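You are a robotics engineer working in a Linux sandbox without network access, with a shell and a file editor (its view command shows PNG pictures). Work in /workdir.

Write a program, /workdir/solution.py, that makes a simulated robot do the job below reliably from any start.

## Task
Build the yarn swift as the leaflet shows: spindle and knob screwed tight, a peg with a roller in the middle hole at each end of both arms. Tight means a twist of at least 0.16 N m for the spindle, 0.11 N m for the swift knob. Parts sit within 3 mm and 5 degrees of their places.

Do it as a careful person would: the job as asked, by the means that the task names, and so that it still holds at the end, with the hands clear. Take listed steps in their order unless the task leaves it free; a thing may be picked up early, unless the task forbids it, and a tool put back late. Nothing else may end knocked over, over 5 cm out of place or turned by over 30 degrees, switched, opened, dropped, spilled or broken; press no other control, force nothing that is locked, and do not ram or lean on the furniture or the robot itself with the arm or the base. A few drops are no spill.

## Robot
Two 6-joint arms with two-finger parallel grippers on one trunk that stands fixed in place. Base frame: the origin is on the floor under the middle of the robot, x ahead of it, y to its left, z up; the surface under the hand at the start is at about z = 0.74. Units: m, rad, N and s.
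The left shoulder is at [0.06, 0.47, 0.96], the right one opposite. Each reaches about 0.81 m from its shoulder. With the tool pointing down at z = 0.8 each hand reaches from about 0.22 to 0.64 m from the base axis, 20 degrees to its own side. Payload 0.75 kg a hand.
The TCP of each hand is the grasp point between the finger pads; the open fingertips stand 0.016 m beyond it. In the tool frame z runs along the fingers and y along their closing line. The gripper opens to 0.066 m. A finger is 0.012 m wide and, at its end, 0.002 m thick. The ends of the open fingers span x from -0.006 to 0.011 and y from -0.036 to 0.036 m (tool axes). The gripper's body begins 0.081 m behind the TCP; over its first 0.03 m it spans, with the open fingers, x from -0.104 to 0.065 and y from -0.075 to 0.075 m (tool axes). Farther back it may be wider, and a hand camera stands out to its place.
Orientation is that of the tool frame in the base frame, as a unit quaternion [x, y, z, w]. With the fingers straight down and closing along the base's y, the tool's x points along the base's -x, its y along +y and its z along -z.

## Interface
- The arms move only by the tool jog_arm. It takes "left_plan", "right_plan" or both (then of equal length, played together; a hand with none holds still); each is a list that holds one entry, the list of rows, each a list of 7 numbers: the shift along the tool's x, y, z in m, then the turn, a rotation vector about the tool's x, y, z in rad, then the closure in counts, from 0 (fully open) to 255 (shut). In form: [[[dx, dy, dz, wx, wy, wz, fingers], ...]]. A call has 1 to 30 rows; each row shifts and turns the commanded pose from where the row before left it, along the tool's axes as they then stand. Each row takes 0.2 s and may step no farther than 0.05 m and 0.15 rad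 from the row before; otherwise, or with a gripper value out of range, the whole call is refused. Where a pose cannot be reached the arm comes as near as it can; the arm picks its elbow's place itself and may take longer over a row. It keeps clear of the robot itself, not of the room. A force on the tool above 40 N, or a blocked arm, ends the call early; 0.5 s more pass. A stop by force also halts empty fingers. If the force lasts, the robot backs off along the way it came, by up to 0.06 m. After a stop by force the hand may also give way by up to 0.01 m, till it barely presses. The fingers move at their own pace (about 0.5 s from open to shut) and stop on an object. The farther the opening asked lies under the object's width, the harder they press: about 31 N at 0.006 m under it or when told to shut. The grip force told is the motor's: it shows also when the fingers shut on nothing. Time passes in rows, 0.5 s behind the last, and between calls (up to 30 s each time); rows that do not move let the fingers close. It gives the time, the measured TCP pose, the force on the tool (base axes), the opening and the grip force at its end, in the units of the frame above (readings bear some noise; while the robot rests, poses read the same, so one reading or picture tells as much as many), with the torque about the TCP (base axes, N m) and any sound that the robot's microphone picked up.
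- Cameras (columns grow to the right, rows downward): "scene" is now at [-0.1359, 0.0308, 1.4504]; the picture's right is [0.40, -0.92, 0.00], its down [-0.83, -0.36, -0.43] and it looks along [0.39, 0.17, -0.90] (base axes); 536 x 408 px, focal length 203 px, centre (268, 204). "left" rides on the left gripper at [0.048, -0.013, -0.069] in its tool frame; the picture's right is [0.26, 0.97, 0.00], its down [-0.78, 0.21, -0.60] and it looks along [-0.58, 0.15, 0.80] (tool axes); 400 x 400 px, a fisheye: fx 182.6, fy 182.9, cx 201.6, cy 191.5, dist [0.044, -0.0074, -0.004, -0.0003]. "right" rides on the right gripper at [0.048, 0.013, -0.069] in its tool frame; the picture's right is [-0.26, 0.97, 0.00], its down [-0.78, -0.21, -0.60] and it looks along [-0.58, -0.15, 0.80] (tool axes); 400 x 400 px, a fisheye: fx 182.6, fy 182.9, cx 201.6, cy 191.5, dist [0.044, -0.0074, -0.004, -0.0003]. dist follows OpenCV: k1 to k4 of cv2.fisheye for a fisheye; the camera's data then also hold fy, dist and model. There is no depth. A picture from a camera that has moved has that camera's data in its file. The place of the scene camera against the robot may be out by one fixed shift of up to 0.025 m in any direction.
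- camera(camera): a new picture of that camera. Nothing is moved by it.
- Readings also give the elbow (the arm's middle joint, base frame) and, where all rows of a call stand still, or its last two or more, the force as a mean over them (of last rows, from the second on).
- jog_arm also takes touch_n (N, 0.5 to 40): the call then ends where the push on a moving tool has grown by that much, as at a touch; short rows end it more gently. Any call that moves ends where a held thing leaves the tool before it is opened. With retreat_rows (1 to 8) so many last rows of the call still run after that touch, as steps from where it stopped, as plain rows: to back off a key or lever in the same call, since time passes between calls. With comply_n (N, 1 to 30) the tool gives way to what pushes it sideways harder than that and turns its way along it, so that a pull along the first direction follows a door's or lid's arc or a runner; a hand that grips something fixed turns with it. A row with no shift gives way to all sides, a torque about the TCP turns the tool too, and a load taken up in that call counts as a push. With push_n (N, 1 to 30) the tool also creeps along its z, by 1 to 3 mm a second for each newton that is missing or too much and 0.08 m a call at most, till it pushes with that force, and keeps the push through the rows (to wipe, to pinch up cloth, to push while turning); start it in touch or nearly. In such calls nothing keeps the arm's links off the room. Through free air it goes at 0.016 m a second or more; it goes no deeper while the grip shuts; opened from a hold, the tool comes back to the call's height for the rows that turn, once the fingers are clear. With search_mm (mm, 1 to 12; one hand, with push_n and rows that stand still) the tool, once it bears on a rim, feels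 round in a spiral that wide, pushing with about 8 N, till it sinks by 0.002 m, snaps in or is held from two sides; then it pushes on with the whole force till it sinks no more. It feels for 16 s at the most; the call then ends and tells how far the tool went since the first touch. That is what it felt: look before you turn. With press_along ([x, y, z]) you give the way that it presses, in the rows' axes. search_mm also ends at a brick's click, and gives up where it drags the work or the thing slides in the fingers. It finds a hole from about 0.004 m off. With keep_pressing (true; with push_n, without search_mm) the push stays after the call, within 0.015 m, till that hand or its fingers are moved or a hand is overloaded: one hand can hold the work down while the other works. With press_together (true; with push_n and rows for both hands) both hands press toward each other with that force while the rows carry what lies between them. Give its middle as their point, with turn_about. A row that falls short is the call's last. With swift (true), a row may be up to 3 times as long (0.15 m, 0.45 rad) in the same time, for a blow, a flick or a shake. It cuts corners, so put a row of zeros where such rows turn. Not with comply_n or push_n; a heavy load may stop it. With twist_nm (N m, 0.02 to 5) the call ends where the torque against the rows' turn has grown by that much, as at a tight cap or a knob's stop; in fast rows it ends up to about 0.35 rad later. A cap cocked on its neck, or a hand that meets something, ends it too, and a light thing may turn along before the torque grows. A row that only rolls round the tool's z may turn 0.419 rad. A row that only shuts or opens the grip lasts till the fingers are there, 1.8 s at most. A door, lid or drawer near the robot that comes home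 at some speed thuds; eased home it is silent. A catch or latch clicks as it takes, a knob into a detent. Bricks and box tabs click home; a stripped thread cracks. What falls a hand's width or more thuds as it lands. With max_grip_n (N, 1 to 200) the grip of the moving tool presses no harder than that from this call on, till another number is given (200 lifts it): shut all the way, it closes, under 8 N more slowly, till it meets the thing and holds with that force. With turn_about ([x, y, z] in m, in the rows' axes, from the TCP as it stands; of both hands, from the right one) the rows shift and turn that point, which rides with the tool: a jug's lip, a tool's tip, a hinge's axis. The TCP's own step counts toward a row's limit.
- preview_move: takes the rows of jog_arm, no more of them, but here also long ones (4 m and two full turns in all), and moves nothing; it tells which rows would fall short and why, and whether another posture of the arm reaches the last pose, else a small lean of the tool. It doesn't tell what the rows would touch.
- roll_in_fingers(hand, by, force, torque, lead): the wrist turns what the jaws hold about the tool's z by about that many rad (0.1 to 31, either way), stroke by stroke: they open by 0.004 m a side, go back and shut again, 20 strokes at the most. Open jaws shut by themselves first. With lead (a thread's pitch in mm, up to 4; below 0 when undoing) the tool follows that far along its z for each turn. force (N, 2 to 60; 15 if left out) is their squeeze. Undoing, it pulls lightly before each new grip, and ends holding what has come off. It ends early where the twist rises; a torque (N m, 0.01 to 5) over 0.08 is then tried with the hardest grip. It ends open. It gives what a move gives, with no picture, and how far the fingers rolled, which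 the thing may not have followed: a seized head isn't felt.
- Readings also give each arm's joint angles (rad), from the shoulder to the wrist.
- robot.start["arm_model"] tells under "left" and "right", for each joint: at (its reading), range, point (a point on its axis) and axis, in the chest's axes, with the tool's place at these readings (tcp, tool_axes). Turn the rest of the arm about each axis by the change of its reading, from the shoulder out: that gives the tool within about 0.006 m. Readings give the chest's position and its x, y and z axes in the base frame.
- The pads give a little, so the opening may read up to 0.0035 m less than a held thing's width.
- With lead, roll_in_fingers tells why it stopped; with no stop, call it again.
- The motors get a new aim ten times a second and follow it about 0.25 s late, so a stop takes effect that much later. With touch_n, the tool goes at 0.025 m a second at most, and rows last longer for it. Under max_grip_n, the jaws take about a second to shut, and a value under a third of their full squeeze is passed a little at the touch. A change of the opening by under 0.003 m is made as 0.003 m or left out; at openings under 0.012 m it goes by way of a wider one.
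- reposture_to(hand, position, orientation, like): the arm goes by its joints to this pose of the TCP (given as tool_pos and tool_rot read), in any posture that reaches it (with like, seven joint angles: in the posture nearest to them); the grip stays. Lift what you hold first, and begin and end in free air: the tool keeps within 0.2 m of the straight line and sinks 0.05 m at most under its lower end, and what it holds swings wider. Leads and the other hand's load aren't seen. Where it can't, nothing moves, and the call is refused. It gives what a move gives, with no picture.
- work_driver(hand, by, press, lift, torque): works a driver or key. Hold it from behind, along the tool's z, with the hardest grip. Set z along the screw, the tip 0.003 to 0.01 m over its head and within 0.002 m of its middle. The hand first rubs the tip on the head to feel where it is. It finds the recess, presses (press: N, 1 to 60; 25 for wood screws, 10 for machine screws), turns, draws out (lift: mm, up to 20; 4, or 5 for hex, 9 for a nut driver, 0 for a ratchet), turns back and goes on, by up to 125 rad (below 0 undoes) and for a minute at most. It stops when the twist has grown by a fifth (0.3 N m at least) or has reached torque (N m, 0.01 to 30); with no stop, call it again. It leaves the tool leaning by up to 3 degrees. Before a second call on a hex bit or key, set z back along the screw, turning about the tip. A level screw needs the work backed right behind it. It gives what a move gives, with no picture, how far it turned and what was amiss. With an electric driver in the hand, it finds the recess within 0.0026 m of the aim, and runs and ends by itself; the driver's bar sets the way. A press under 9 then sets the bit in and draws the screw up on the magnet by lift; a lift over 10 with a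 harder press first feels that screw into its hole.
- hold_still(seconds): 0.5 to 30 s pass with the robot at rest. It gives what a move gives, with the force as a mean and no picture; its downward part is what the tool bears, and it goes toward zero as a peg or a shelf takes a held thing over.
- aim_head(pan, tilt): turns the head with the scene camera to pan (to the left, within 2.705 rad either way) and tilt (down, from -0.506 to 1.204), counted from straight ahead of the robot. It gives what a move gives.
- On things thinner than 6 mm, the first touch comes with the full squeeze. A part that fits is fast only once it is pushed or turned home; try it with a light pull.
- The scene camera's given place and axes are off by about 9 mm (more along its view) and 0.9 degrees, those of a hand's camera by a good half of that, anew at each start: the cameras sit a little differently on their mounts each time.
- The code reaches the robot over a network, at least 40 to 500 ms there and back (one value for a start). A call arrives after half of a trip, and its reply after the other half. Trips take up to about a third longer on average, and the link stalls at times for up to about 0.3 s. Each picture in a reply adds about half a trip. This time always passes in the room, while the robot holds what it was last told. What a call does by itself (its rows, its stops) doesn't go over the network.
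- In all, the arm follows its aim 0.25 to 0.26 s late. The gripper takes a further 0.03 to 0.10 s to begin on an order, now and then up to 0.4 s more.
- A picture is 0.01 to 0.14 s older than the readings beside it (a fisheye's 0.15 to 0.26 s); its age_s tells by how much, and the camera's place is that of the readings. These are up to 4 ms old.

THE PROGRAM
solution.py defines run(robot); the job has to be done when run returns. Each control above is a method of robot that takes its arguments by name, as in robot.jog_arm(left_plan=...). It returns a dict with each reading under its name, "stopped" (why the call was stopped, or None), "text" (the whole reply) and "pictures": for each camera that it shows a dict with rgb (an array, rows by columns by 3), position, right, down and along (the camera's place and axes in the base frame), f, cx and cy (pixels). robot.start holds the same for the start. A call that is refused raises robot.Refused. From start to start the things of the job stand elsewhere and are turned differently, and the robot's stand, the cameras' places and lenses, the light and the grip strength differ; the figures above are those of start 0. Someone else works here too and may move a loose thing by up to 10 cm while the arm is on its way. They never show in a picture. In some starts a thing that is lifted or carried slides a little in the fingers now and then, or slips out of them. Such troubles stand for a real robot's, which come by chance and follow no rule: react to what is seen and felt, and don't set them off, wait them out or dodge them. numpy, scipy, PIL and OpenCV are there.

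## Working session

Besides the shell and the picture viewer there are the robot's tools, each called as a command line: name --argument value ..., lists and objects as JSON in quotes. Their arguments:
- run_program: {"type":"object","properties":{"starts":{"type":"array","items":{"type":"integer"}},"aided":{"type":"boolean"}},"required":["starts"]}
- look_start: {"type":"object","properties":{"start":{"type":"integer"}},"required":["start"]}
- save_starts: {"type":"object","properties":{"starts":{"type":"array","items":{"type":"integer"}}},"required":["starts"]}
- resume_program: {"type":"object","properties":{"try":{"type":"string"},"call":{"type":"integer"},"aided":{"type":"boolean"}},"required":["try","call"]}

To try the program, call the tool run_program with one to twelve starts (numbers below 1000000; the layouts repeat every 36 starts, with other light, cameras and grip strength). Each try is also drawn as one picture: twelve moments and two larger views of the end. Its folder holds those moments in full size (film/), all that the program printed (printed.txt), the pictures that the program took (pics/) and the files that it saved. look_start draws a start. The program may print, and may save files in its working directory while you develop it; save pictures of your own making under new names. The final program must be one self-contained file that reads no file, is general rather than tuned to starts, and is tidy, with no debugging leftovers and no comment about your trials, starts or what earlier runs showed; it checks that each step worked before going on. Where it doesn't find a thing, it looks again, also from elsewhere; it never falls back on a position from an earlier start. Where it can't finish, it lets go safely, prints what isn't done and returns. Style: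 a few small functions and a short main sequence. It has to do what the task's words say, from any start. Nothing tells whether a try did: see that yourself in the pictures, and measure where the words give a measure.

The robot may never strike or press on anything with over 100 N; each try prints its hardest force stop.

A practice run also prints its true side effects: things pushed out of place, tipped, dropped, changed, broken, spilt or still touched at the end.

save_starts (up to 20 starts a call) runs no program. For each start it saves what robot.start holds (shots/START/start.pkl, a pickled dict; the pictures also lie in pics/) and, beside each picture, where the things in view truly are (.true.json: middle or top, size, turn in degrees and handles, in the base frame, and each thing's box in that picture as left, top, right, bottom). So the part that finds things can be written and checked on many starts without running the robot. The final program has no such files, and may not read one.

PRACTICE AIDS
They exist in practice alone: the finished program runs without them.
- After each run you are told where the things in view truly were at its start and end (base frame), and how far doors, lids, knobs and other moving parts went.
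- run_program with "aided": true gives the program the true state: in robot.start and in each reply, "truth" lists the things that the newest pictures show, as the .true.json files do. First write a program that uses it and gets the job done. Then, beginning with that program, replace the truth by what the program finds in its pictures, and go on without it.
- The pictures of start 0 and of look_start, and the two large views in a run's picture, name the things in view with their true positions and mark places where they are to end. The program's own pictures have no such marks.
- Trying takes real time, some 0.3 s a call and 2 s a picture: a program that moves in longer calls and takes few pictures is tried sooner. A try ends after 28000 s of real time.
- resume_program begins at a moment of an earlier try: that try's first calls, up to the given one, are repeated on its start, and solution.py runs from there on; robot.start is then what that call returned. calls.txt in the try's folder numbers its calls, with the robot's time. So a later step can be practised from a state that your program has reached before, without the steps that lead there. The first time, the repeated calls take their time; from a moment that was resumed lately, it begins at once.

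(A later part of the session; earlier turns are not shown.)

```bash
cd /workdir && cat src/i_work.py src/j_main.py dev/harness.py
```

```text
# ---------------------------------------------------------------- screwing, pressing and turning

SWING = 2.6  # rad that the wrist turns to either side


def stroke(arm, part, level, push, idle, goal, step):
    """Grips a screw part anew and turns it clockwise until the twist beyond the idle one reaches the goal.

    Gives the highest such twist that was felt steadily, and adds the readings of free running to idle.
    """
    def tools(angles):
        point = np.r_[part.pose[:2, 3], part.parent.pose[2, 3] + level]
        return frame(point) @ turned(Z, heading(point - shoulder(arm.side)) + angles) @ DOWN @ frame(-TIP)

    if norm(apply(arm.pose, TIP) - apply(tools(0), TIP)) > .01:
        go(arm, raised(tools(SWING), .1))
        arm.grip(HOLDS[part.kind][3] + 16 * MM)
        see(arm, part, 0)
    else:
        arm.run(arm.joints_for(raised(tools(np.arange(SWING, arm.joints[5] - .14, -.14)[::-1]), .003)))
    arm.approach(raised(tools(SWING), .02), .5)
    see(arm, part, .3)
    arm.approach(tools(SWING), .5)
    arm.grip(0)
    angle, best, heavy = SWING, 0., 0.
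    while angle > step - SWING and best < goal and heavy < 1.2:
        arm.run(arm.joints_for(tools(angle - step * np.array([1, 2, 3]) / 3)), push)
        angle, twist = angle - step, arm.twist - np.median(idle)
        if twist > .07:
            twist = arm.steady_twist() - np.median(idle)
        if twist > .06:
            best, heavy, step = max(best, twist), heavy + step, .1
            say('twist', angle, twist, arm.force, (apply(arm.pose, TIP)[2] - TABLE) / MM)  #dev
        elif not heavy:
            idle.append(arm.twist)
    say('STROKE', part.kind, part.local[2, 3] / MM, 'turned', SWING - angle, 'idle', np.median(idle), 'best', best, arm.force, (apply(arm.pose, TIP)[2] - TABLE) / MM, arm.opening / MM)  #dev
    arm.line(arm.pose)
    arm.grip(HOLDS[part.kind][3] + 16 * MM)
    unsettle(part)
    return best


def screw_tight(arm, part, home, level, push, needed):
    """Screws a part down to its home height until two strokes have felt more than the needed twist."""
    idle, twists = [.04], []

    def attempt():
        goal, left = needed + max(.065 - .01 * len(twists), .01), part.local[2, 3] - home * MM
        twists.append(stroke(arm, part, level * MM, push, idle, goal, .1 if twists else .25 if left < 2 * MM else .42))
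        if twists[-1] < .1:
            twists.clear()
            part.local = raised(part.local, -np.clip(left, 0, .8 * MM))
        return sum(twist > goal for twist in twists) > 1 and part.local[2, 3] < (home + 2) * MM

    persist(arm.world, attempt, 20)
    arm.line(raised(arm.pose, top_of(part) + .02 - apply(arm.pose, TIP)[2]), .01)
    see(arm, part, .3)
    checkpoint(arm.world, 'tight ' + part.kind)  #dev


class Hole(Seat):
    """A peg's tight hole in one of the swift's arms, which dips under a push."""

    def __init__(self, bar, x):
        super().__init__(bar, at(4, 0, x), 16)

    def has(self, peg):
        """Whether the peg stands in the hole, deep or not."""
        miss = self.miss(peg)
        return peg.parent is self.parent and not peg.missing and norm(miss[:2]) < 4 * MM and norm(miss[3:5]) < 12 * DEG

    def bear_down(self, arm, tool, most, wiggle):
        """Pushes harder and harder toward this pose of the tool, going along with the dip; tells if the peg went in."""
        hub, mouth = apply(self.parent.pose, .01 * Z), apply(self.pose, .01 * Z)
        axis, turns = unit(np.cross(Z, mouth - hub)), np.arange(1, 13) * np.pi / 4
        leans = frame(R=rot(np.c_[np.cos(turns), np.sin(turns), 0 * turns] * np.sin(turns / 3)[:, None] * wiggle * DEG))

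        def dipped(degrees, height, lean=np.eye(4)):
            return frame(hub) @ turned(axis, degrees * DEG) @ frame(mouth - hub) @ lean @ frame(-mouth) @ raised(tool, height)

        proud = height_over(arm, tool)
        arm.run(arm.joints_for(dipped(np.linspace(1, 4.5, 6), proud)))
        for push in np.arange(2, most + 1, 1.5):
            dip = 5 + .15 * push
            arm.run(arm.joints_for(dipped(dip, height_over(arm, dipped(dip, 0)), leans)), push)
            proud = height_over(arm, dipped(dip, 0))
            say('press', push, proud / MM, arm.force, near_truth(self.pose[:3, 3]))  #dev
            if proud < -4 * MM or push > 6 and proud > 14.5 * MM:
                break
        arm.run(arm.joints_for(dipped(np.linspace(dip - 1, .5, 6), proud)))
        return proud < 14.5 * MM

    def receive(self, arm, tool):
        arm.line(raised(tool, 11 * MM), .003)
        return self.bear_down(arm, tool, 14, 3)

    def expect(self, peg):
        peg.put(self.parent, raised(self.pose, MM), spread(.2, .2, 3, 1.5, 1.5, 0))


def press(peg, hole):
    """Pushes a peg, which the grip could not get all the way in, on with the shut fingertips."""
    world, top = peg.world, apply(hole.pose, peg.high * Z)
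    ways = [(arm, facing(arm, top, heading(top - shoulder(arm.side)) / DEG, tilt) @ frame(-TIP - X * min(tilt / 2, 4) * MM))
            for arm in world.arms for tilt in (0, 8, 16, 24, 32, 40)]
    relief = Relief(world, but=[peg])
    arm, tool = min(ways, key=lambda way: strain(way[0], raised(way[1], [.05]), 0, relief) + norm(way[0].pose[:3, 3] - top))

    def over_top(height):
        return frame(apply(peg.pose, peg.high * Z) - top + height * Z) @ tool

    go(arm, over_top(.035))
    see_from_both_sides(arm, peg)
    say('PRESSED', mm(hole.miss(peg)), near_truth(top))  #dev
    if abs(hole.miss(peg)[2]) < 2 * MM or not hole.has(peg):
        return hole.has(peg)
    arm.grip(0)
    for trust in (1, .5):
        arm.approach(over_top(.025), trust)
    see(arm, peg, .3)
    arm.approach(over_top(.004), .5)
    arm.line(over_top(-.002), .002)
    hole.bear_down(arm, over_top(-hole.miss(peg)[2]), 21.5, .7)
    arm.line(raised(tool, .045), .006)
    arm.grip(.03)
    hole.expect(peg)
    unsettle(peg)
    see(arm, peg, 0)
    return False


def turn_arms(arm, pale, yaw):
    """Turns the swift's arms, one of them between the open fingers, to this heading on the base."""
    def attempt():
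        angle = wrap(yaw - heading(pale.local[:3, 0]))
        if abs(angle) < 3 * DEG:
            return True
        hub = frame(pale.pose[:3, 3]) @ turned(Z, heading(pale.pose[:3, 0]))
        cages = turned(Z, np.arange(4) * np.pi / 2)[:, None] @ frame((.075, 0, .011)) @ turned(Z, [0, np.pi]) @ DOWN @ frame(-TIP)
        arcs = hub @ turned(Z, angle * np.sin(np.linspace(0, np.pi / 2, int(abs(angle) / .06) + 4))) @ np.vstack(cages)[:, None]
        relief = Relief(arm.world)
        arc = arcs[np.argmin(strain(arm, arcs[:, 0], .045, relief) + strain(arm, raised(arcs, .1), .045, relief).max(1))]
        grasp = inv(pale.pose) @ arc[0]
        go(arm, raised(arc[0], .05))
        arm.grip(.05)
        see(arm, pale, 0)
        arm.approach(raised(pale.pose @ grasp, .02), 1)
        arm.line(pale.pose @ grasp, .005)
        arm.grip(.031)
        pale.local = pale.local @ turned(Z, angle)
        arm.run(arm.joints_for(arc))
        arm.grip(.05)
        arm.line(raised(arm.pose, .05), .01)
        unsettle(pale)
        see(arm, pale, 0)
        say('TURNED', heading(pale.local[:3, 0]) / DEG)  #dev

    persist(arm.world, attempt)


# ---------------------------------------------------------------- the place for the swift

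def at(z, yaw=0, x=0):
    return frame((x * MM, 0, z * MM)) @ turned(Z, yaw * DEG)


def choose_site(base, foot):
    """A pose for the base where the arms can turn, both hands reach one end, and little has to be moved."""
    world = base.world
    small = [part for part in world.parts if part.kind not in (*BARS, RACK) and part.parent is None]
    spots = lattice((.39, .04, TABLE), (.5, .34, TABLE), .01)
    sites = frame(spots)[:, None] @ turned(Z, np.arange(-200, -20, 7.5) * DEG)
    fixed, everything = Relief(world, but=[base, foot, *small, *world.all(SPINDLE)]), Relief(world, but=[base, *small])
    sweep = np.vstack(apply(turned(Z, np.arange(120) * 3 * DEG), lattice((.06, 0, .06), (.196, 0, .06), .02)))
    cost = 2. * ~everything.bare_under(base, sites, .02)
    for margin, price in ((.008, NEVER), (.016, 1), (.03, .3)):
        cost += price * ((fixed.room(spots[:, None] + sweep, margin) < 0)[:, None] | ~fixed.bare_under(base, sites, margin)
                         | ~fixed.bare_under(foot, sites @ at(0, 90), margin))
    offsets = abs(apply(inv(sites), np.array([part.centre for part in small]))[..., :2])
    cost += .4 * ((offsets.max(-1) < .19) & (offsets.min(-1) < .055)).sum(-1)
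    for point, side, reach in ((.15 * X, -1, .55), (0 * X, 1, .5)):
        cost += 12 * (norm((apply(sites, point[None]) - shoulder(side))[..., 0, :2], axis=-1) - reach).clip(0)
    say('SITE', cost.min(), mm(gap(np.eye(4), np.vstack(sites)[cost.argmin()])))  #dev
    if cost.min() >= NEVER:
        raise Trouble("there is no room for the swift")
    return np.vstack(sites)[cost.argmin()]


def built_before(part, site):
    """The pose that a loose part will have in the swift, and the relief once all that comes before it is in place."""
    places = [(BASE, at(0)), (FOOT, at(0, 90)), (SPINDLE, at(7)), (SLEEVE, at(36)), (THRUST, at(56)), (PALE, at(64)),
              (RED, at(64, 90)), (WASHER, at(84)), (KNOB, at(101))]
    places += [(kind, at(z, yaw) @ at(0, 0, 150)) for kind, z in ((PEG, 68), (ROLLER, 84)) for yaw in (90, 180, 270, 0)]
    bodies = [Body(SHAPES[kind], site @ local) for kind, local in places]
    turn = max(number for number, (kind, _) in enumerate(places) if kind == part.kind)
    return bodies[turn].pose, Relief(part.world, but=[part], more=bodies[:turn])


def lay_ready(part, site, in_the_way=False):
    """Moves a part to where it will be easy to fetch, unless it is that already and not in the way."""
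    goal, then = built_before(part, site)
    first, last = holds(part, part.pose, Relief(part.world, but=[part])).min(2), holds(part, goal, then).min(2)
    staying = (holds(part, part.pose, then).min(2) + last).min() + NEVER * in_the_way
    if staying < 3:
        return
    places, best = stopovers(part, then), (staying, None)
    for place in places:
        there = holds(part, place, then).min(2)
        best = min(best, (min((first + there).min(), 5) / 2 + min((there + last).min(), 9 + there.min()), place), key=lambda way: way[0])
    say('ASIDE', part.kind, staying, len(places), best[0])  #dev
    if best[1] is not None:
        bring(part, Seat(None, best[1]))
    elif in_the_way:
        raise Trouble(f"there is no room to put the {part.kind} aside")


def clear_site(world, site):
    """Moves aside the parts that lie where the stand will be."""
    for part in world.parts[::-1]:
        if part.kind not in (BASE, PALE, RED, RACK) and part.parent is None:
            ground = CORNER + CELL * np.argwhere(heights_of([part]).T > TABLE + MM)
            x, y = abs((ground - site[:2, 3]) @ site[:2, :2]).T
            covered = (x < .145) & (y < .029) | (part.kind != FOOT) & ((y < .145) & (x < .029) | (np.hypot(x, y) < .075))
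            if covered.any():
                lay_ready(part, site, in_the_way=True)


# ---------------------------------------------------------------- the job

def survey(world):
    """find the parts"""
    for arm in world.arms:
        arm.regain_aim()
        arm.find_camera()
    for post in POSTS:
        map_table(look_from(world, *post), world)
    find_missing(world)


def lay_cross(world):
    """lay the cross foot on the base"""
    base, foot = world.all(BASE) + world.all(FOOT)
    site = choose_site(base, foot)
    clear_site(world, site)
    bring(base, Seat(None, site))
    if base.pose[:3, 0] @ site[:3, 0] < 0:
        base.local = base.local @ at(0, 180)
    bring(foot, Seat(base, at(0, 90), 20))


def fit_spindle(world):
    """screw in the spindle"""
    base, spindle = world.all(BASE) + world.all(SPINDLE)
    bring(spindle, Seat(base, at(7), 10))
    screw_tight(world.arms[0], spindle, home=2, level=25, push=6, needed=.16)


def stack_arms(world):
    """put on the sleeve, the washers and the arms"""
    base, sleeve, thrust, pale, red, washer = (world.all(kind)[0] for kind in (BASE, SLEEVE, THRUST, PALE, RED, WASHER))
    bring(sleeve, Seat(base, at(36), 70))
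    bring(thrust, Seat(base, at(56), 50))
    for part in [washer, *world.all(KNOB), *world.all(ROLLER)]:
        lay_ready(part, base.pose)
    bring(pale, Seat(base, at(64), 42))
    if pale.local[0, 0] < 0:
        pale.local = pale.local @ at(0, 180)
    bring(red, Seat(pale, at(0, 90), 42))
    bring(washer, Seat(base, at(84), 22))


def fit_knob(world):
    """screw on the knob"""
    base, knob = world.all(BASE) + world.all(KNOB)
    bring(knob, Seat(base, at(101), 5))
    screw_tight(world.arms[0], knob, home=94, level=99, push=3, needed=.11)


def fit_pegs(world):
    """press in the pegs"""
    pale, red = world.all(PALE) + world.all(RED)
    for quarter, peg in enumerate(sorted(world.all(PEG), key=lambda peg: norm(peg.centre - pale.centre))):
        turn_arms(world.arms[0], pale, quarter * np.pi / 2)
        holes = [Hole(bar, x) for bar in (pale, red) for x in (-150, 150)]
        hole = max(holes, key=lambda hole: (inv(pale.parent.pose) @ hole.pose)[0, 3])
        persist(world, lambda: bring(peg, hole) or press(peg, hole), 4)


def fit_rollers(world):
    """put the rollers on the pegs"""
    pale, rollers = world.all(PALE)[0], world.all(ROLLER)
    for quarter in (3, 2, 1, 0):
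        turn_arms(world.arms[0], pale, quarter * np.pi / 2)
        peg = max(world.all(PEG), key=lambda peg: (inv(pale.parent.pose) @ peg.pose)[0, 3])
        seat = Seat(peg, at(20 - peg.local[2, 3] / MM), 69)
        roller = min(rollers, key=lambda roller: holds(roller, roller.pose, Relief(world, but=[roller])).min())
        bring(roller, seat)
        rollers.remove(roller)
    turn_arms(world.arms[0], pale, 0)


def stand_clear(world):
    """Sets down whatever is still held and takes both hands away."""
    def attempt():
        for arm in world.arms:
            if arm.load:
                set_aside(arm)
            park(arm)
        return True

    persist(world, attempt, 3)


STEPS = [survey, lay_cross, fit_spindle, stack_arms, fit_knob, fit_pegs, fit_rollers]



# ================================================================ development harness
import pickle, os, time, sys, traceback
np.set_printoptions(precision=1, suppress=True, linewidth=200)
class DEV: out=None; n=0; t=0; rgb=None; pic=0; notes=[]; truth={}; save=True; view=None
def say(*a):
    if DEV.out is None: DEV.out=open('log.txt','w')
    print('[%d %.0f]'%(DEV.n,DEV.t),*[round(float(x),3) if isinstance(x,(float,np.floating)) else x for x in a],file=DEV.out,flush=True)
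def note(view,edges,found):
    if not DEV.save: return
    if DEV.view is not view: DEV.view=view; DEV.notes=[]
    DEV.notes.append((view.project(edges['point']),found)); k=3
    im=cv2.resize(((DEV.rgb/255.)**.8*255).astype(np.uint8)[:330,:,::-1],None,fx=k,fy=k,interpolation=cv2.INTER_CUBIC)
    for P,F in DEV.notes:
        for p,f in zip(np.round((P+.5)*k-.5).astype(int).tolist(),F): cv2.circle(im,p,1,(0,255,0) if f>.4 else (0,0,255),-1)
    os.makedirs('o',exist_ok=True); cv2.imwrite('o/%04d.jpg'%DEV.pic,im,[cv2.IMWRITE_JPEG_QUALITY,85])
class Logged:
    def __init__(s,robot):
        s._r=robot; s.start=robot.start; s.Refused=robot.Refused; s._f=open('log.pkl','wb'); s._keep('start',{},robot.start)
    def _keep(s,name,kw,r):
        DEV.t=r.get('t',DEV.t); r=dict(r)
        if name=='camera':
            c=kw['camera']; DEV.rgb=r['pictures'][c]['rgb']; DEV.pic=DEV.n
            r['pictures']={c:{**r['pictures'][c],'rgb':cv2.imencode('.png',DEV.rgb)[1]}}
        if r.get('truth'): DEV.truth=r['truth']
        pickle.dump((name,kw,r),s._f); s._f.flush()
    def __getattr__(s,name):
        if name.startswith('_'): raise AttributeError(name)
        def call(**kw):
            r=getattr(s._r,name)(**kw); DEV.n+=1; s._keep(name,kw,r)
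            more={k:v for k,v in kw.items() if not k.endswith('_plan')}
            extra=[l for l in r['text'].split('\n') if l and not l.startswith(('left_','right_','chest','head','t:','left joints','right joints','stopped'))]
            if name!='camera' and (more or extra or r['stopped']): say('CALL',name,more,r['stopped'],' | '.join(extra)[:500])
            return r
        return call
    def __reduce__(s): return (str,('robot',))
def mm(step): return np.r_[step[:3]/MM,step[3:]/DEG]
class Pick(pickle.Pickler):
    def persistent_id(s,o):
        if isinstance(o,Logged): return 'robot'
        if isinstance(o,type) and globals().get(o.__name__) is o and o.__module__==__name__: return 'class:'+o.__name__
        if isinstance(o,View): return 'none'
        if isinstance(o,list):
            for k,v in SHAPES.items():
                if v is o: return 'shape:'+k
class Unpick(pickle.Unpickler):
    def persistent_load(s,p):
        return s.robot if p=='robot' else None if p=='none' else globals()[p[6:]] if p[:5]=='class' else SHAPES[p[6:]]
def checkpoint(state,label=''):
    os.makedirs('c',exist_ok=True); say('CHECKPOINT',label)
    with open('c/%04d.pkl'%DEV.n,'wb') as f: Pick(f,1).dump(state)
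def restore(path,robot):
    u=Unpick(open(path,'rb')); u.robot=robot; DEV.n=int(path[-8:-4]); return u.load()
def true_pose(t):
    if t['tilt']>45:
        R=rot(Z*t['yaw']*DEG)@rot(X*t['tilt']*DEG)
    else: R=rot(Z*t['yaw']*DEG)
    return frame(np.array(t['centre'])-R[:,2]*t['size'][2]/2,R)
def start_number(): return int(os.getcwd().split('start')[-1].split('_')[0])
def from_truth(world):
    ts=pickle.load(open('/workdir/dev/allt.pkl','rb'))[start_number()%36]
    for t in ts:
        p=next((p for p in world.all(t['name']) if not p.known),None)
        if p: p.put(None,true_pose(t),spread(2,2,.5,.5,.5,5) if p.kind==SPINDLE else ON_TABLE*.5); p.loose=p.kind==SPINDLE
    t=sorted([t for t in ts if t['name']==PEG],key=lambda t:t['centre'][1])[2]
    world.all(RACK)[0].put(None,frame([*t['centre'][:2],TABLE],rot(Z*t['yaw']*DEG)),ON_TABLE)
    K={0:(.2,-.085),2:(.238,-.257),3:(.26,-.06),6:(.251,-.217),8:(.214,-.04)}
    if start_number()%36 in K: world.all(KNOB)[0].put(None,frame([*K[start_number()%36],TABLE]),ON_TABLE)
def report(world): say('SEEN',' '.join('%s:%.0f/%.2f'%(p.kind.split()[-1] if p.kind not in(PALE,RED,THRUST) else p.kind.split()[0],p.shown,p.found) for p in world.known() if p.shown>8))
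_picture,_follow,_say=Arm.picture,World.follow,say
def _look(arm): arm.view=_picture(arm); return _follow(arm.world,arm.view)
def picture(self):
    os.makedirs('c',exist_ok=True)
    with open('c/%04d.pkl'%DEV.n,'wb') as f: Pick(f,1).dump(self.world)
    return _picture(self)
def follow(self,view):
    DEV.notes=[]; t=time.process_time(); r=_follow(self,view); report(self); say('  wobble',mm(view.camera.parent.local[:6]),'cpu',time.process_time()-t); return r
Arm.picture,World.follow=picture,follow
class Enough(BaseException): pass
DEV.bad=0; DEV.limit=12
def say(*a):
    _say(*a); DEV.bad+={'TROUBLE':1,'MISSING':.15,'RETRY':.4}.get(a[0] if isinstance(a[0],str) else '',0)
    if DEV.bad>DEV.limit: DEV.bad=0; raise Enough('too much trouble')

def all_truth(): return DEV.truth if isinstance(DEV.truth,list) else sum(DEV.truth.values(),[])
def near_truth(p): return [(t['name'][:3],t['centre'],t['tilt']) if t['name']==PEG else t['tilt'] for t in all_truth() if t['name'] in(BASE,PALE) or t['name']==PEG and norm(t['centre'][:2]-p[:2])<.05]
def resume(robot,path):
    world=restore('/workdir/runs/'+path,robot)
    for A in world.arms: A.take_in(robot.start)
    return world
def run(robot):
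    robot=Logged(robot); t0=time.time()
    if RESUME: world=resume(robot,RESUME)
    else: world=World(); Arm(world,robot,'left'); Arm(world,robot,'right')
    try:
        for step in STEPS[FIRST:LAST]:
            say('STEP',step.__name__,'real %.0f'%(time.time()-t0)); step(world); robot.camera(camera='scene'); checkpoint(world,'after '+step.__name__)
        stand_clear(world); robot.camera(camera='scene'); say('FINISHED','real %.0f'%(time.time()-t0))
    except (Exception,Enough) as e:
        say('FAILED',traceback.format_exc()[-900:] if not isinstance(e,(Trouble,Enough)) else e); print('FAILED',e)
RESUME,FIRST,LAST=None,0,None
```

```bash
cd /workdir && cat src/c_vision.py src/d_filter.py
```

```text
# ---------------------------------------------------------------- pictures

TINT = np.eye(3) - 1 / 6  # counts a change of hue twice as much as one of brightness
SHADOW = .82  # the table's brightness right beside a thing
HAND_SHADOW = .62  # the shade of any face between the fingers


class View:
    """A picture of a fisheye hand camera."""

    def __init__(self, picture, camera, screens):
        self.image = cv2.GaussianBlur(picture["rgb"].astype(np.float32), (0, 0), .6)
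        self.camera, self.screens = camera, screens
        self.focal = np.array([picture["f"], picture["fy"]])
        self.middle = np.array([picture["cx"], picture["cy"]])
        self.angles = np.linspace(0, 1.45, 500)
        self.radii = self.angles * np.polyval([*picture["dist"][::-1], 1], self.angles ** 2)

    def project(self, points):
        p = apply(inv(self.camera.pose), points)
        r = np.hypot(p[..., 0], p[..., 1]) + 1e-12
        scale = np.interp(np.arctan2(r, p[..., 2]), self.angles, self.radii) / r
        return self.middle + self.focal * p[..., :2] * scale[..., None]

    def rays(self, pixels):
        p = (pixels - self.middle) / self.focal
        r = norm(p, axis=-1, keepdims=True) + 1e-12
        angle, pose = np.interp(r, self.radii, self.angles), self.camera.pose
        return pose[:3, 3], np.concatenate([np.sin(angle) * p / r, np.cos(angle)], -1) @ pose[:3, :3].T

    def on_plane(self, pixels, z):
        eye, rays = self.rays(pixels)
        return eye + rays * (z - eye[2]) / np.minimum(rays[..., 2:], -.01)

    def sample(self, pixels, image=None):
        image = self.image if image is None else image.astype(np.float32)
        return cv2.remap(image, pixels.astype(np.float32), None, cv2.INTER_LINEAR)

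    def inside(self, pixels):
        return norm(pixels - self.middle, axis=-1) < 186


def resemblance(colours, colour, hue_leeway, light_leeway):
    """How much, from 0 to 1, these colours look like that one."""
    hue = norm(unit(colours) - unit(colour), axis=-1)
    light = np.log(norm(colours, axis=-1) / norm(colour) + 1e-3)
    return np.exp(-(hue / hue_leeway) ** 4 - (light / light_leeway) ** 4)


def bareness(colours):
    return resemblance(colours, np.full(3, SHADOW), .065, .7)


def enter(planes, eye, rays):
    """Where rays enter a convex body: whether, how far from the eye and through which face."""
    slope = planes[:, :3] @ rays.T
    reach = -(planes[:, :3] @ eye + planes[:, 3])[:, None] / (slope + 1e-15)
    front = np.where(slope < 0, reach, -9)
    near, far = front.max(0), np.where(slope < 0, 9, reach).min(0)
    return (near < far) & (far > 0), near, front


def cast(view, pixels, bodies):
    """What these pixels should show: depth, number of the body (-1: the table) and colour."""
    eye, rays = view.rays(pixels)
    depth, owner, colour = np.full(len(rays), 9.), np.full(len(rays), -1), np.ones_like(rays)
    shade = np.ones(len(rays))
    for number, body in enumerate(bodies):
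        pose = body.pose
        start, along = (eye - pose[:3, 3]) @ pose[:3, :3], rays @ pose[:3, :3]
        some = np.flatnonzero(enter(body.bounds, start, along)[0])
        for solid in body.solids[::-1]:  # its bores come first, and take their rays from the rest
            if not len(some):
                break
            if isinstance(solid, Bore):
                reach = (solid.ends[:, 2:] - start[2]) / along[some, 2]
                hit = norm(start + reach[1, :, None] * along[some] - solid.ends[1], axis=1) < solid.radius + .1 * MM
                hit &= along[some, 2] < 0
                near, up, tested, some = reach[0], np.ones(len(some)), some, some[~hit]
            else:
                hit, near, front = enter(solid.planes, start, along[some])
                up, tested = (solid.planes[:, :3] @ pose[2, :3])[front.argmax(0)].clip(-.4, 1), some
            hit &= (near < depth[tested]) & (near > 0)
            depth[tested[hit]], owner[tested[hit]], colour[tested[hit]] = near[hit], number, solid.colour[:3]
            shade[tested[hit]] = solid.colour[3] + (1 - solid.colour[3]) * up[hit]
    from_hand = norm(eye + depth[:, None] * rays - view.camera.parent.pose[:3, 3], axis=1)
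    shade += (HAND_SHADOW - shade) * np.interp(from_hand, (.018, .06), (.9, 0))
    return depth, owner, colour * shade[:, None]


EDGE = np.dtype([("local", float, 3), ("point", float, 3), ("step", float, 3), ("owner", int), ("long", bool),
                 ("shiny", bool), ("pixel", float, 2), ("normal", float, 2), ("mean", float, 3),
                 ("contrast", float, 3), ("weight", float), ("crease", bool), ("sure", bool)])


def contours(body, number, eye):
    """The points on a body's rims and creases that face the eye."""
    pose, found = body.pose, []
    for solid in body.solids:
        points, steps, one, other = solid.edges.transpose(1, 0, 2)
        sight = (eye - pose[:3, 3]) @ pose[:3, :3] - points
        sees_one, sees_other = (sight * one).sum(1) > 0, (sight * other).sum(1) > 0
        keep = (sees_one != sees_other) | sees_one & ((one * other).sum(1) < .8)
        edges = np.zeros(keep.sum(), EDGE)
        edges["local"], edges["long"], edges["crease"] = points[keep], solid.long[keep], (sees_one & sees_other)[keep]
        edges["point"], edges["step"] = apply(pose, points[keep]), steps[keep] @ pose[:3, :3].T
        edges["owner"], edges["shiny"] = number, solid.shiny
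        found.append(edges)
    return np.concatenate(found)


def outline(view, bodies, others):
    """The edges of these bodies that the picture should show, with the contrast across each."""
    eye = view.camera.pose[:3, 3]
    edges = np.concatenate([contours(body, number, eye) for number, body in enumerate(bodies)])
    edges["pixel"] = view.project(edges["point"])
    tangent = view.project(edges["point"] + edges["step"]) - edges["pixel"]
    edges["normal"] = unit(tangent[:, ::-1] * [-1, 1])
    spaced = np.diff(np.cumsum(norm(tangent, axis=1).clip(0, 2)) // 2, prepend=0) > 0
    edges = edges[spaced & view.inside(edges["pixel"])]
    across = edges["pixel"] + np.array([0, .9, -.9, 2.3, -2.3])[:, None, None] * edges["normal"]
    free = (cast(view, np.vstack(across[[0, 3, 4]]), view.screens)[1].reshape(3, -1) < 0).all(0)
    edges, across = edges[free], across[:, free]
    depth, owner, colour = cast(view, np.vstack(across), [*bodies, *others])
    colour[owner < 0] = SHADOW
    depth, owner, colour = depth.reshape(5, -1), owner.reshape(5, -1), colour.reshape(5, -1, 3)
    edges["mean"] = colour[1:].mean(0)
    edges["contrast"] = (colour[1::2] - colour[2::2]).mean(0) / edges["mean"] @ TINT
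    size = norm(edges["contrast"], axis=1)
    clutter = norm((colour[1:3] - colour[3:]) / edges["mean"] @ TINT, axis=2).sum(0)
    edges["weight"] = np.where(edges["shiny"], .5, (size / .4).clip(0, 1) ** 2 * size / (size + 1.5 * clutter + 1e-6))
    distance = norm(edges["point"] - eye, axis=1)
    edges["sure"] = ~edges["shiny"] | (distance < .16)  # from afar, glints on steel blur its edges
    plain = (depth[0] > distance - .7 * MM) & ~(edges["shiny"] & edges["crease"])
    return edges[plain & (owner[1:3] == edges["owner"]).any(0) & (edges["weight"] > .15)]


def likeness(edges, difference):
    """How strongly, and how well (0 to 1), colour differences across edges agree with those expected."""
    seen = difference / edges["mean"] @ TINT
    size = np.sqrt(np.einsum("...k,...k", seen, seen)) + 1e-6
    strength = np.where(edges["shiny"], size, np.einsum("...k,...k", seen, unit(edges["contrast"])))
    enough = np.where(edges["shiny"], .25, .5 * norm(edges["contrast"], axis=1))
    return strength, (strength / enough).clip(0, 1) * (strength / size) ** 2


def match(view, edges, pixels, reach):
    """Looks across each edge for its place in the picture; gives those places and how good they are."""
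    offsets = np.arange(-reach - 1.5, reach + 1.6, .5)
    profile = view.sample(pixels + offsets[:, None, None] * edges["normal"])
    strength, good = likeness(edges, profile[4:] - profile[:-4])
    before, here, after, offsets = strength[:-2], strength[1:-1], strength[2:], offsets[3:-3]
    good = good[1:-1] * (here >= before) * (here > after)
    merit = good * np.exp(-.5 * (offsets[:, None] / reach) ** 2) * (1 + .1 * here.clip(0, 2))
    best = merit.argmax(0), np.arange(len(edges))
    fine = .25 * ((before - after) / np.minimum(before - 2 * here + after, -1e-6))[best].clip(-1, 1)
    return pixels + (offsets[best[0]] + fine)[:, None] * edges["normal"], good[best] * (good[best] > .2)


def search(view, edges, guesses):
    """Anneals random guesses (body, guess, step) toward the steps that lay the edges best on the picture."""
    def moved(some, steps):
        steps = steps[some["owner"]].swapaxes(0, 1)
        return view.project(some["point"] + steps[..., :3] + np.cross(steps[..., 3:], some["point"]))

    some = np.concatenate([kind[::len(kind) // 50 + 1] for kind in (edges[edges["long"]], edges[~edges["long"]])])
    doubt = np.std(moved(some, guesses[:, :50]) - some["pixel"])
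    best, scale, count = np.zeros_like(guesses[:, :1]), 1., guesses.shape[1]
    while doubt * scale > 1.2:
        guesses = np.roll(guesses, 7, axis=1)
        steps = np.concatenate([best, best[:, np.arange(count) % best.shape[1]] + scale * guesses], 1)
        pixels, width = moved(some, steps), np.clip(doubt * scale / 2.5, 1.5, 4) * some["normal"]
        good = likeness(some, view.sample(pixels + width) - view.sample(pixels - width))[1]
        merit = good @ some["weight"] / some["weight"].sum()
        merit -= .006 * ((pixels - some["pixel"]) ** 2).mean((1, 2)) / doubt ** 2
        best, scale = steps[:, np.argsort(-merit)[:12]], scale * .5
    return moved(edges, best[:, :1])[0]


def slopes(view, edges):
    """How far each edge moves along its normal, in pixels, for a step about the origin."""
    pixels = view.project(edges["point"] + np.vstack([np.zeros(3), 1e-5 * np.eye(3)])[:, None])
    slope = ((pixels[1:] - pixels[0]) * edges["normal"]).sum(2).T / 1e-5
    return pixels[0], np.c_[slope, np.cross(edges["point"], slope)]


def share_found(edges, found, ends_apart):
    """The share of a body's outline that was found; if asked, the lesser of those for its ends and its long sides."""
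    weight = edges["weight"] * edges["sure"] * ~edges["crease"]
    kinds = [weight * kind for kind in (edges["long"], ~edges["long"]) if ends_apart and weight @ kind > 10] or [weight]
    return min(kind @ found / max(kind.sum(), 1e-6) for kind in kinds)


# ---------------------------------------------------------------- the filter

ON_TABLE = spread(1, 1, .02, .01, .01, 1)


class Node:
    """A pose, relative to a parent, that the filter estimates."""

    def __init__(self, world, parent, local, doubt):
        self.world, self.parent, self.local = world, parent, local
        self.block = slice(len(world.cov), len(world.cov) + len(doubt))
        world.cov = np.pad(world.cov, (0, len(doubt)))
        world.cov[self.block, self.block] = np.diag(doubt ** 2)
        world.nodes.append(self)

    @property
    def pose(self):
        return self.parent.pose @ self.local if self.parent else self.local

    def corrected(self, local, step):
        return nudge(local, step)

    def lever(self):
        """The step of this pose, about the origin, for a change of each of the filter's numbers."""
        lever = self.parent.lever() if self.parent else np.zeros((6, len(self.world.cov)))
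        lever[:, self.block] = about(self.pose[:3, 3], self.parent.pose[:3, :3] if self.parent else np.eye(3))
        return lever


class Part(Node, Body):
    """A thing on the table (no parent), in a hand or in the swift."""

    def __init__(self, world, kind):
        Node.__init__(self, world, None, np.eye(4), ON_TABLE)
        Body.__init__(self, SHAPES[kind])
        self.kind, self.known, self.missing, self.loose, self.handled = kind, False, True, False, False
        self.seat, self.shown, self.found, self.votes = None, 0., 0., 0.

    @property
    def centre(self):
        return apply(self.pose, (self.low + self.high) / 2)

    def put(self, parent, pose, doubt, pivot=None):
        """Forgets the old estimate and starts from this pose in the base frame."""
        self.parent, self.local, self.known = parent, inv(parent.pose) @ pose if parent else pose, True
        self.world.cov[self.block] = self.world.cov[:, self.block] = 0
        self.loosen(doubt, pivot)

    def loosen(self, doubt, pivot=None):
        """Allows for a shift of this size, and a turn about the pivot, in the parent's axes."""
        lever = np.eye(6) if pivot is None else about(pivot - self.local[:3, 3])
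        self.world.cov[self.block, self.block] += lever * doubt ** 2 @ lever.T
        self.loose = True

    def tie_to(self, camera):
        """Makes a place that was read off a picture share the errors of that camera."""
        lever, sight = inv(about(self.pose[:3, 3])) @ camera.lever(), self.centre - camera.pose[:3, 3]
        lever[:3] -= np.outer(sight / sight[2], lever[2])
        lever[3:5] = 0
        mixing = np.eye(len(self.world.cov))
        mixing[self.block] += lever
        self.world.cov = mixing @ self.world.cov @ mixing.T

    def lineage(self):
        """This part and those that carry it, down to the one on the table or in a hand."""
        return [self] + (self.parent.lineage() if isinstance(self.parent, Part) else [])

    def family(self):
        return [self] + [part for child in self.world.parts if child.parent is self for part in child.family()]


class Fixture(Body):
    """Solids that ride on a hand."""

    def __init__(self, arm, solids):
        super().__init__(solids)
        self.parent, self.lever = arm, arm.lever

    @property
    def pose(self):
        return self.parent.pose


class World:
    """All estimated poses and their covariance."""

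    def __init__(self):
        self.nodes, self.cov, self.random = [], np.zeros((0, 0)), np.random.default_rng(0)
        self.parts = [Part(self, kind) for kind in [*SHAPES, *[PEG, ROLLER] * 3]]
        self.arms, self.bare, self.backdrop = [], 0, TABLE

    def known(self, but=()):
        return [part for part in self.parts if part.known and part not in but]

    def all(self, kind):
        return [part for part in self.parts if part.kind == kind]

    def memory(self):
        return self.cov.copy(), [vars(node).copy() for node in self.nodes]

    def recall(self, memory):
        self.cov = memory[0].copy()
        for node, state in zip(self.nodes, memory[1]):
            vars(node).update(state)

    def fit(self, view, bodies, needed=.35):
        """Corrects the estimate by the outlines of these bodies; gives those that the picture confirms."""
        before, others = [node.local for node in self.nodes], self.known(but=bodies)
        levers = np.array([body.lever() for body in bodies]) - view.camera.lever()
        change, trusted = np.zeros(len(self.cov)), np.ones(len(bodies), bool)

        def residuals():
            poses = np.array([body.pose for body in bodies])[edges["owner"]]
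            edges["point"] = np.einsum("nij,nj->ni", poses[:, :3, :3], edges["local"]) + poses[:, :3, 3]
            pixels, slope = slopes(view, edges)
            return ((places - pixels) * edges["normal"]).sum(1), slope

        def solve(slack):
            miss, slope = residuals()
            weight = good * edges["weight"] * edges["sure"] / (1 + (miss / slack) ** 2) / .8 ** 2
            information, pull = np.zeros_like(self.cov), np.zeros_like(change)
            for number in np.flatnonzero(trusted):
                own = edges["owner"] == number
                weighed = levers[number].T @ (slope[own].T * weight[own])
                information += weighed @ slope[own] @ levers[number]
                pull += weighed @ miss[own]
            cov = np.linalg.solve(np.eye(len(change)) + self.cov @ information, self.cov)
            change[:] = cov @ (pull + information @ change)
            for node, local in zip(self.nodes, before):
                node.local = node.corrected(local, change[node.block])
            return (cov + cov.T) / 2

        edges = outline(view, bodies, others)
        for body in bodies:
            body.shown = body.found = 0.0
        if len(edges) < 8:
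            return []
        values, vectors = np.linalg.eigh(self.cov)
        draws = vectors * np.sqrt(values.clip(0)) @ self.random.standard_normal((len(values), 500))
        start = search(view, edges, 1.3 * (levers @ draws).swapaxes(1, 2))
        for reach in (4, 3, 2):
            if reach < 4 and len(again := outline(view, bodies, others)) >= 8:
                edges, start = again, again["pixel"]
            places, good = match(view, edges, start, reach)
            solve(99 if reach == 4 else reach / 3)
            solve(reach / 4)
        found = (abs(residuals()[0]) < 1) * (good / .6).clip(0, 1)
        for number, body in enumerate(bodies):
            own = edges["owner"] == number
            body.shown = edges["weight"][own] @ edges["sure"][own]
            body.found = share_found(edges[own], found[own], not isinstance(body.parent, Part))
            trusted[number] = body.shown > 8 and body.found > needed
        self.cov = solve(.5)
        note(view, edges, found)  #dev
        return list(itertools.compress(bodies, trusted))

    def follow(self, view):
        """Fits the parts that should lie still, then one by one those that may have moved."""
        groups = {None: []}
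        for part in sorted(self.known(), key=lambda part: len(part.lineage())):
            groups.setdefault(next((other for other in part.lineage() if other.loose), None), []).append(part)
        seen = [part for group in groups.values() if group for part in self.fit(view, group)]
        for part in seen:
            part.loosen(.08 * ON_TABLE)
            part.loose = part.missing = False
        for part in self.known(but=seen):
            plain = part.shown > 25 and norm(gap(view.camera.pose, part.pose)[:2]) < .25
            part.missing |= plain and part.found < .25 and part.parent is None and len(part.family()) == 1
        return seen
```

```bash
cd /workdir && W=1400 python3 dev/sm.py 36 120 123 124 125 128 129 131; du -sh runs/* | sort -h | tail -30 | tr '\n' ' '
```

```text
== 120 0:|SURVEY 45:|CROSS 122:|SPINDLE s*4 T0.27 T0.24 361:|ARMS 476:stir2 477:stir3 477:retry pale 479:shift pale 522:stir2 523:stir3 523:retry red 567:|KNOB s*7 T0.28 T0.25 835:|PEGS 886:P0.9*2 992:P1.5 1043:P1. 1044:|ROLLERS 1240:FINISHED real 2880 t=2023
== 123 0:|SURVEY 45:|CROSS 97:stir2 98:stir3 98:retry foot 109:stir2 110:stir3 110:retry foot 125:stir2 126:stir3 132:|SPINDLE s T0.19 s*3 T0.23*2 421:|ARMS 588:ns red 588:!red arm lost 592:ns red 592:!red arm lost 596:ns red 596:!red arm lost 673:|KNOB s*8 T0.21 T0.23 987:|PEGS 1029:P0.3 1099:P0.8 1189:P0.4 1249:P0.9 1250:|ROLLERS 1380:shift peg 1438:ns peg 1440:shift peg 1481:FINISHED real 3132 t=2278
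== 124 0:|SURVEY 45:|CROSS 122:|SPINDLE 125:shift spindle s*4 T0.23 T0.24 342:|ARMS 514:stir2 515:stir3 515:retry red 529:stir2 530:stir3 530:retry red 543:stir2 544:stir3 544:retry red 548:ns red 548:!red arm lost 552:ns red 552:!red arm lost 556:ns red 556:!red arm lost 560:ns red*2 635:|KNOB s*7 T0.19 T0.20 880:|PEGS 936:P0.8 986:P0.7 1046:P0.3 1110:P0.7 1111:|ROLLERS 1290:ns peg 1321:FINISHED real 3114 t=2224
== 125 0:|SURVEY 44:miss [spindle, peg, peg, peg, peg]*6 57:miss [peg, peg, peg, peg]*3 63:miss [peg, peg block, peg, peg, peg]*8 80:miss [peg] 83:|CROSS 134:|SPINDLE 146:shift spindle s*6 T0.26 T0.25 429:|ARMS 622:stir2 631:stir3 631:retry red 633:ns red 633:!red arm lost 642:shift red*2 664:stir2 665:stir3 665:retry red 667:ns red 667:!red arm lost 671:ns red 671:!red arm lost 674:!stopped in row 17 (left hand): force on  674:FAILED too much trouble t=1292
== 128 0:|SURVEY 44:miss [red arm, knob]*10 65:miss [knob]*7 81:|CROSS 131:|SPINDLE s*4 T0.23 T0.28 366:|ARMS 483:stir2 484:stir3 484:retry pale 497:stir2 498:stir3 498:retry pale 500:shift pale 583:|KNOB s*7 T0.27 T0.41 811:|PEGS 861:P0.6 919:P0.5 972:P0.7 1045:P0.4 1046:|ROLLERS 1166:shift peg 1225:shift roller 1241:ns roller 1241:!roller lost 1241:miss [roller]*18 1282:FAILED too much trouble t=2096
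== 129 0:|SURVEY 44:miss [spindle, roller, roller] 46:miss [spindle, roller]*34 120:|CROSS 165:ns base 165:!base lost 166:miss [base] 198:|SPINDLE s*4 T0.22 T0.26 379:|ARMS 588:|KNOB s*7 T0.45 T0.35 827:|PEGS 865:P0.5 919:P0.8 971:P1. 1036:P0.8 1037:|ROLLERS 1228:FINISHED real 2825 t=2065
== 131 0:|SURVEY 45:|CROSS 99:|SPINDLE s*4 T0.27 T0.22 284:|ARMS 513:|KNOB s*7 T0.17 T0.25 772:|PEGS 774:shift pale 825:P0.1 857:ns peg 888:P0.5 929:ns peg 958:P-0.1 1011:P0.5 1012:|ROLLERS 1177:shift roller 1208:FINISHED real 2799 t=1985
19M	runs/009_start0 19M	runs/030_start110 20M	runs/007_start0 20M	runs/007_start2 20M	runs/007_start3 20M	runs/007_start6 20M	runs/010_start0 24M	runs/014_start7 24M	runs/023_start7 25M	runs/026_start7 26M	runs/021_start7 211M	runs/036_start121 368M	runs/036_start126 387M	runs/031_start0 449M	runs/036_start122 545M	runs/036_start127 645M	runs/031_start7 918M	runs/036_start125 1019M	runs/034_start7 1.7G	runs/036_start120 1.7G	runs/036_start130 1.7G	runs/036_start131 1.9G	runs/032_start0 1.9G	runs/032_start9 1.9G	runs/036_start124 1.9G	runs/036_start128 1.9G	runs/036_start129 2.0G	runs/036_start123 3.1G	runs/032_start7 3.6G	runs/032_start1 
```

```bash
cd /workdir && cat dev/l dev/ov.py dev/m.py dev/raw.py dev/relook.py dev/tr.py dev/ed.py dev/mk.sh; cat /tmp/u.py; ls dev
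```

```text
#!/bin/bash
# l run start from to [grep -v pattern]
d=/workdir/runs/$(printf %03d $1)_start$2; awk -v a=$3 -v b=$4 '{n=substr($1,2)+0} n>=a&&n<=b' $d/log.txt | grep -v "wobble\|None stops so far\|reposture_to\|hold_still\|${5:-SEEN\|approach\|SPOT\|VOTES}" | sed 's/  */ /g; s/\[ /[/g' | cut -c1-${W:-200}
import sys,glob,cv2,numpy as np
# ov.py run cols width n n n ... [crop x0,y0,x1,y1 in source px]
d,cols,w=sys.argv[1],int(sys.argv[2]),int(sys.argv[3]); ims=[]; crop=None
import os; os.path.exists('view/a.png') and os.remove('view/a.png')
d=(glob.glob('runs/'+d) or [d])[0]
for n in sys.argv[4:]:
    if ',' in n: crop=[3*int(x) for x in n.split(',')]; continue
    im=cv2.imread('%s/o/%04d.jpg'%(d,int(n)))
    if crop: im=im[crop[1]:crop[3],crop[0]:crop[2]]
    im=cv2.resize(im,(w,w*im.shape[0]//im.shape[1]),interpolation=cv2.INTER_AREA); cv2.putText(im,n,(4,22),0,.8,(0,255,255),2); ims.append(im)
while len(ims)%cols: ims.append(ims[0]*0)
cv2.imwrite('view/a.png',np.vstack([np.hstack(ims[i:i+cols]) for i in range(0,len(ims),cols)]))
import cv2,numpy as np,sys
ims=[]
w=int(sys.argv[2])
for a in sys.argv[3:]:
    s,n,x,y,h=a.split(':'); x,y,h=int(x),int(y),int(h)
    d='/tmp/re' if s=='re' else 'runs/%03d_start%s'%(int(s.split('_')[0]),s.split('_')[1])
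    im=cv2.imread('%s/o/%04d.jpg'%(d,int(n)))[3*(y-h):3*(y+h),3*(x-h):3*(x+h)]
    im=cv2.resize(im,(w,w),interpolation=cv2.INTER_CUBIC); cv2.putText(im,s+' '+n,(4,18),0,.6,(0,255,255),2); ims.append(im)
c=int(sys.argv[1])
while len(ims)%c: ims.append(ims[0]*0)
cv2.imwrite('view/a.png',np.vstack([np.hstack(ims[i:i+c]) for i in range(0,len(ims),c)]))
import sys,glob,cv2,numpy as np,os
sys.path.insert(0,'/workdir/dev')
from cam import readlog
# raw.py run first_call cols width [crop] n ...
os.path.exists('view/a.png') and os.remove('view/a.png')
L=readlog(glob.glob('/workdir/runs/'+sys.argv[1])[0]); n0,cols,w=map(int,sys.argv[2:5]); crop=[0,0,400,400]; ims=[]
for n in sys.argv[5:]:
    if ',' in n: crop=[int(x) for x in n.split(',')]; continue
    p=list(L[int(n)-n0][2]['pictures'].values())[0]; im=cv2.imdecode(p['rgb'],1)[crop[1]:crop[3],crop[0]:crop[2],::-1]
    im=cv2.resize(((im/255.)**float(os.environ.get('G',.7))*255).astype(np.uint8),(w,w*im.shape[0]//im.shape[1]),interpolation=cv2.INTER_CUBIC); cv2.putText(im,n,(4,22),0,.8,(0,255,255),2); ims.append(im)
while len(ims)%cols: ims.append(ims[0]*0)
cv2.imwrite('view/a.png',np.vstack([np.hstack(ims[i:i+cols]) for i in range(0,len(ims),cols)]))
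exec(open('/workdir/dev/lib.py').read()); exec(open('/workdir/dev/replay.py').read()); exec(open('/workdir/dev/worlds.py').read())
os.makedirs('/tmp/re',exist_ok=True); os.chdir('/tmp/re')
def say(*a): pass
class Again(Replay):
    def __init__(s,name,first=0):
        s.dir=glob.glob('/workdir/runs/'+name)[0]; Replay.__init__(s,s.dir); s.log=[None]*first+s.log
    def world(s,n):
        w=restore_any(s.dir+'/c/%04d.pkl'%n)
        for a in w.arms: a.robot=s
        return w
    def look(s,w,n):
        arm=w.arms[s.log[n][1]['camera']=='right']; k=n-1
        while s.log[k][0]=='camera': k-=1
        for a in w.arms: a.take_in(s.log[k][2])
        s.i=n-1; return arm,_look(arm)
    def truth(s,n,name):
        for k in range(n,0,-1):
            t=[t for t in s.log[k][2].get('truth') or [] if t['name']==name]
            if t: return t
def tilt(p): return np.degrees(np.arccos(p.pose[2,2]))
import sys,glob
sys.path.insert(0,'/workdir/dev')
from cam import readlog
# tr.py run first_call names...
d=glob.glob('/workdir/runs/'+sys.argv[1])[0]; n0=int(sys.argv[2]); last={}
for i,(name,kw,r) in enumerate(readlog(d)):
    for t in r.get('truth') or []:
        if any(k in t['name'] for k in sys.argv[3:]):
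            v=(t['centre'],t['yaw'],t['tilt'])
            if v not in last.setdefault(t['name'],[])[-(8 if t['name'] in('wooden peg','yarn roller') else 1):]: last[t['name']].append(v); print(n0+i,round(r.get('t',0)),t['name'],*v)
def path(p): return p if p[0]=='/' else '/workdir/'+p if '/' in p else __import__('glob').glob('/workdir/src/%s*'%p)[0]
def sub(p,a,b,n=1):
    p=path(p); s=open(p).read(); assert s.count(a)==n,(s.count(a),a); open(p,'w').write(s.replace(a,b))
def span(p,a,b,new):
    p=path(p); s=open(p).read(); i=s.index(a); j=s.index(b,i+1) if b else len(s); open(p,'w').write(s[:i]+new+s[j:])
#!/bin/bash
# dev build: sources + harness + given experiment
cd /workdir; (echo "import os; os.environ['OPENBLAS_NUM_THREADS']='1'"; cat src/*.py dev/harness.py "$@") > solution.py; python3 -c "import ast;ast.parse(open('solution.py').read())"
exec(open('/workdir/dev/lib.py').read()); exec(open('/workdir/dev/replay.py').read()); exec(open('/workdir/dev/worlds.py').read())
DEV.save=False; os.chdir('/tmp')
short=lambda k: k.split()[0][:3] if k in(PALE,RED,THRUST) else k.split()[-1][:3]
def say(*a):
    if a[0]=='SITE': O.append('site %.1f %s'%(a[1],a[2][[0,1,5]].round()))
    if a[0]=='ASIDE': O.append('ASIDE')
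def bring(part,seat):
    legs=[]
    for _ in range(5):
        c,arm,g,stop=route(part,seat.pose); legs.append('%s%.1f'%(arm.name[0],c))
        if c>=NEVER: legs[-1]='NEVER'; stop=None
        part.put(None if stop is not None else seat.parent, stop if stop is not None else seat.pose, ON_TABLE)
        if stop is None: break
    if len(legs)>1 or c>1.5 or O[-1]=='ASIDE': O.append(short(part.kind)+':'+'>'.join(legs))
def screw_tight(arm,part,home,**k): part.local=at(home)
def press(peg,seat): peg.local=seat.local; return True
def turn_arms(arm,pale,yaw): pale.local=at(64,yaw/DEG)
for s in map(int,sys.argv[1:]):
    world=get_world(s); O=[]; t=time.process_time()
    for p in world.parts:
        if not p.known: p.put(None,resting(p,np.array([.23,-.1 if p.kind!=KNOB else -.3]),0,p.kind==SPINDLE),ON_TABLE)
        if p.kind==PEG or p.kind==SPINDLE and p.pose[2,2]>.7: p.put(world.all(RACK)[0],p.pose,ON_TABLE)
    try:
        for step in STEPS[1:]: step(world)
    except Trouble as e: O.append(str(e))
    print(s,'%.0fs'%(time.process_time()-t),*O)
allt.pkl
armfit.py
armrows.pkl
base0.py
base1.py
bias.py
bias2.py
bundle.pkl
bundle.py
cam.py
colfit.py
core0.py
ed.py
finger.py
fitted.pkl
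fitted.txt
harness.py
jfit.py
k0.py
l
lg
lib.py
m.py
maps.py
mk.sh
mont.py
mounts.pkl
ov.py
parts0.py
raw.py
relook.py
replay.py
sm.py
stats.py
tr.py
worlds.py
x0.py
```

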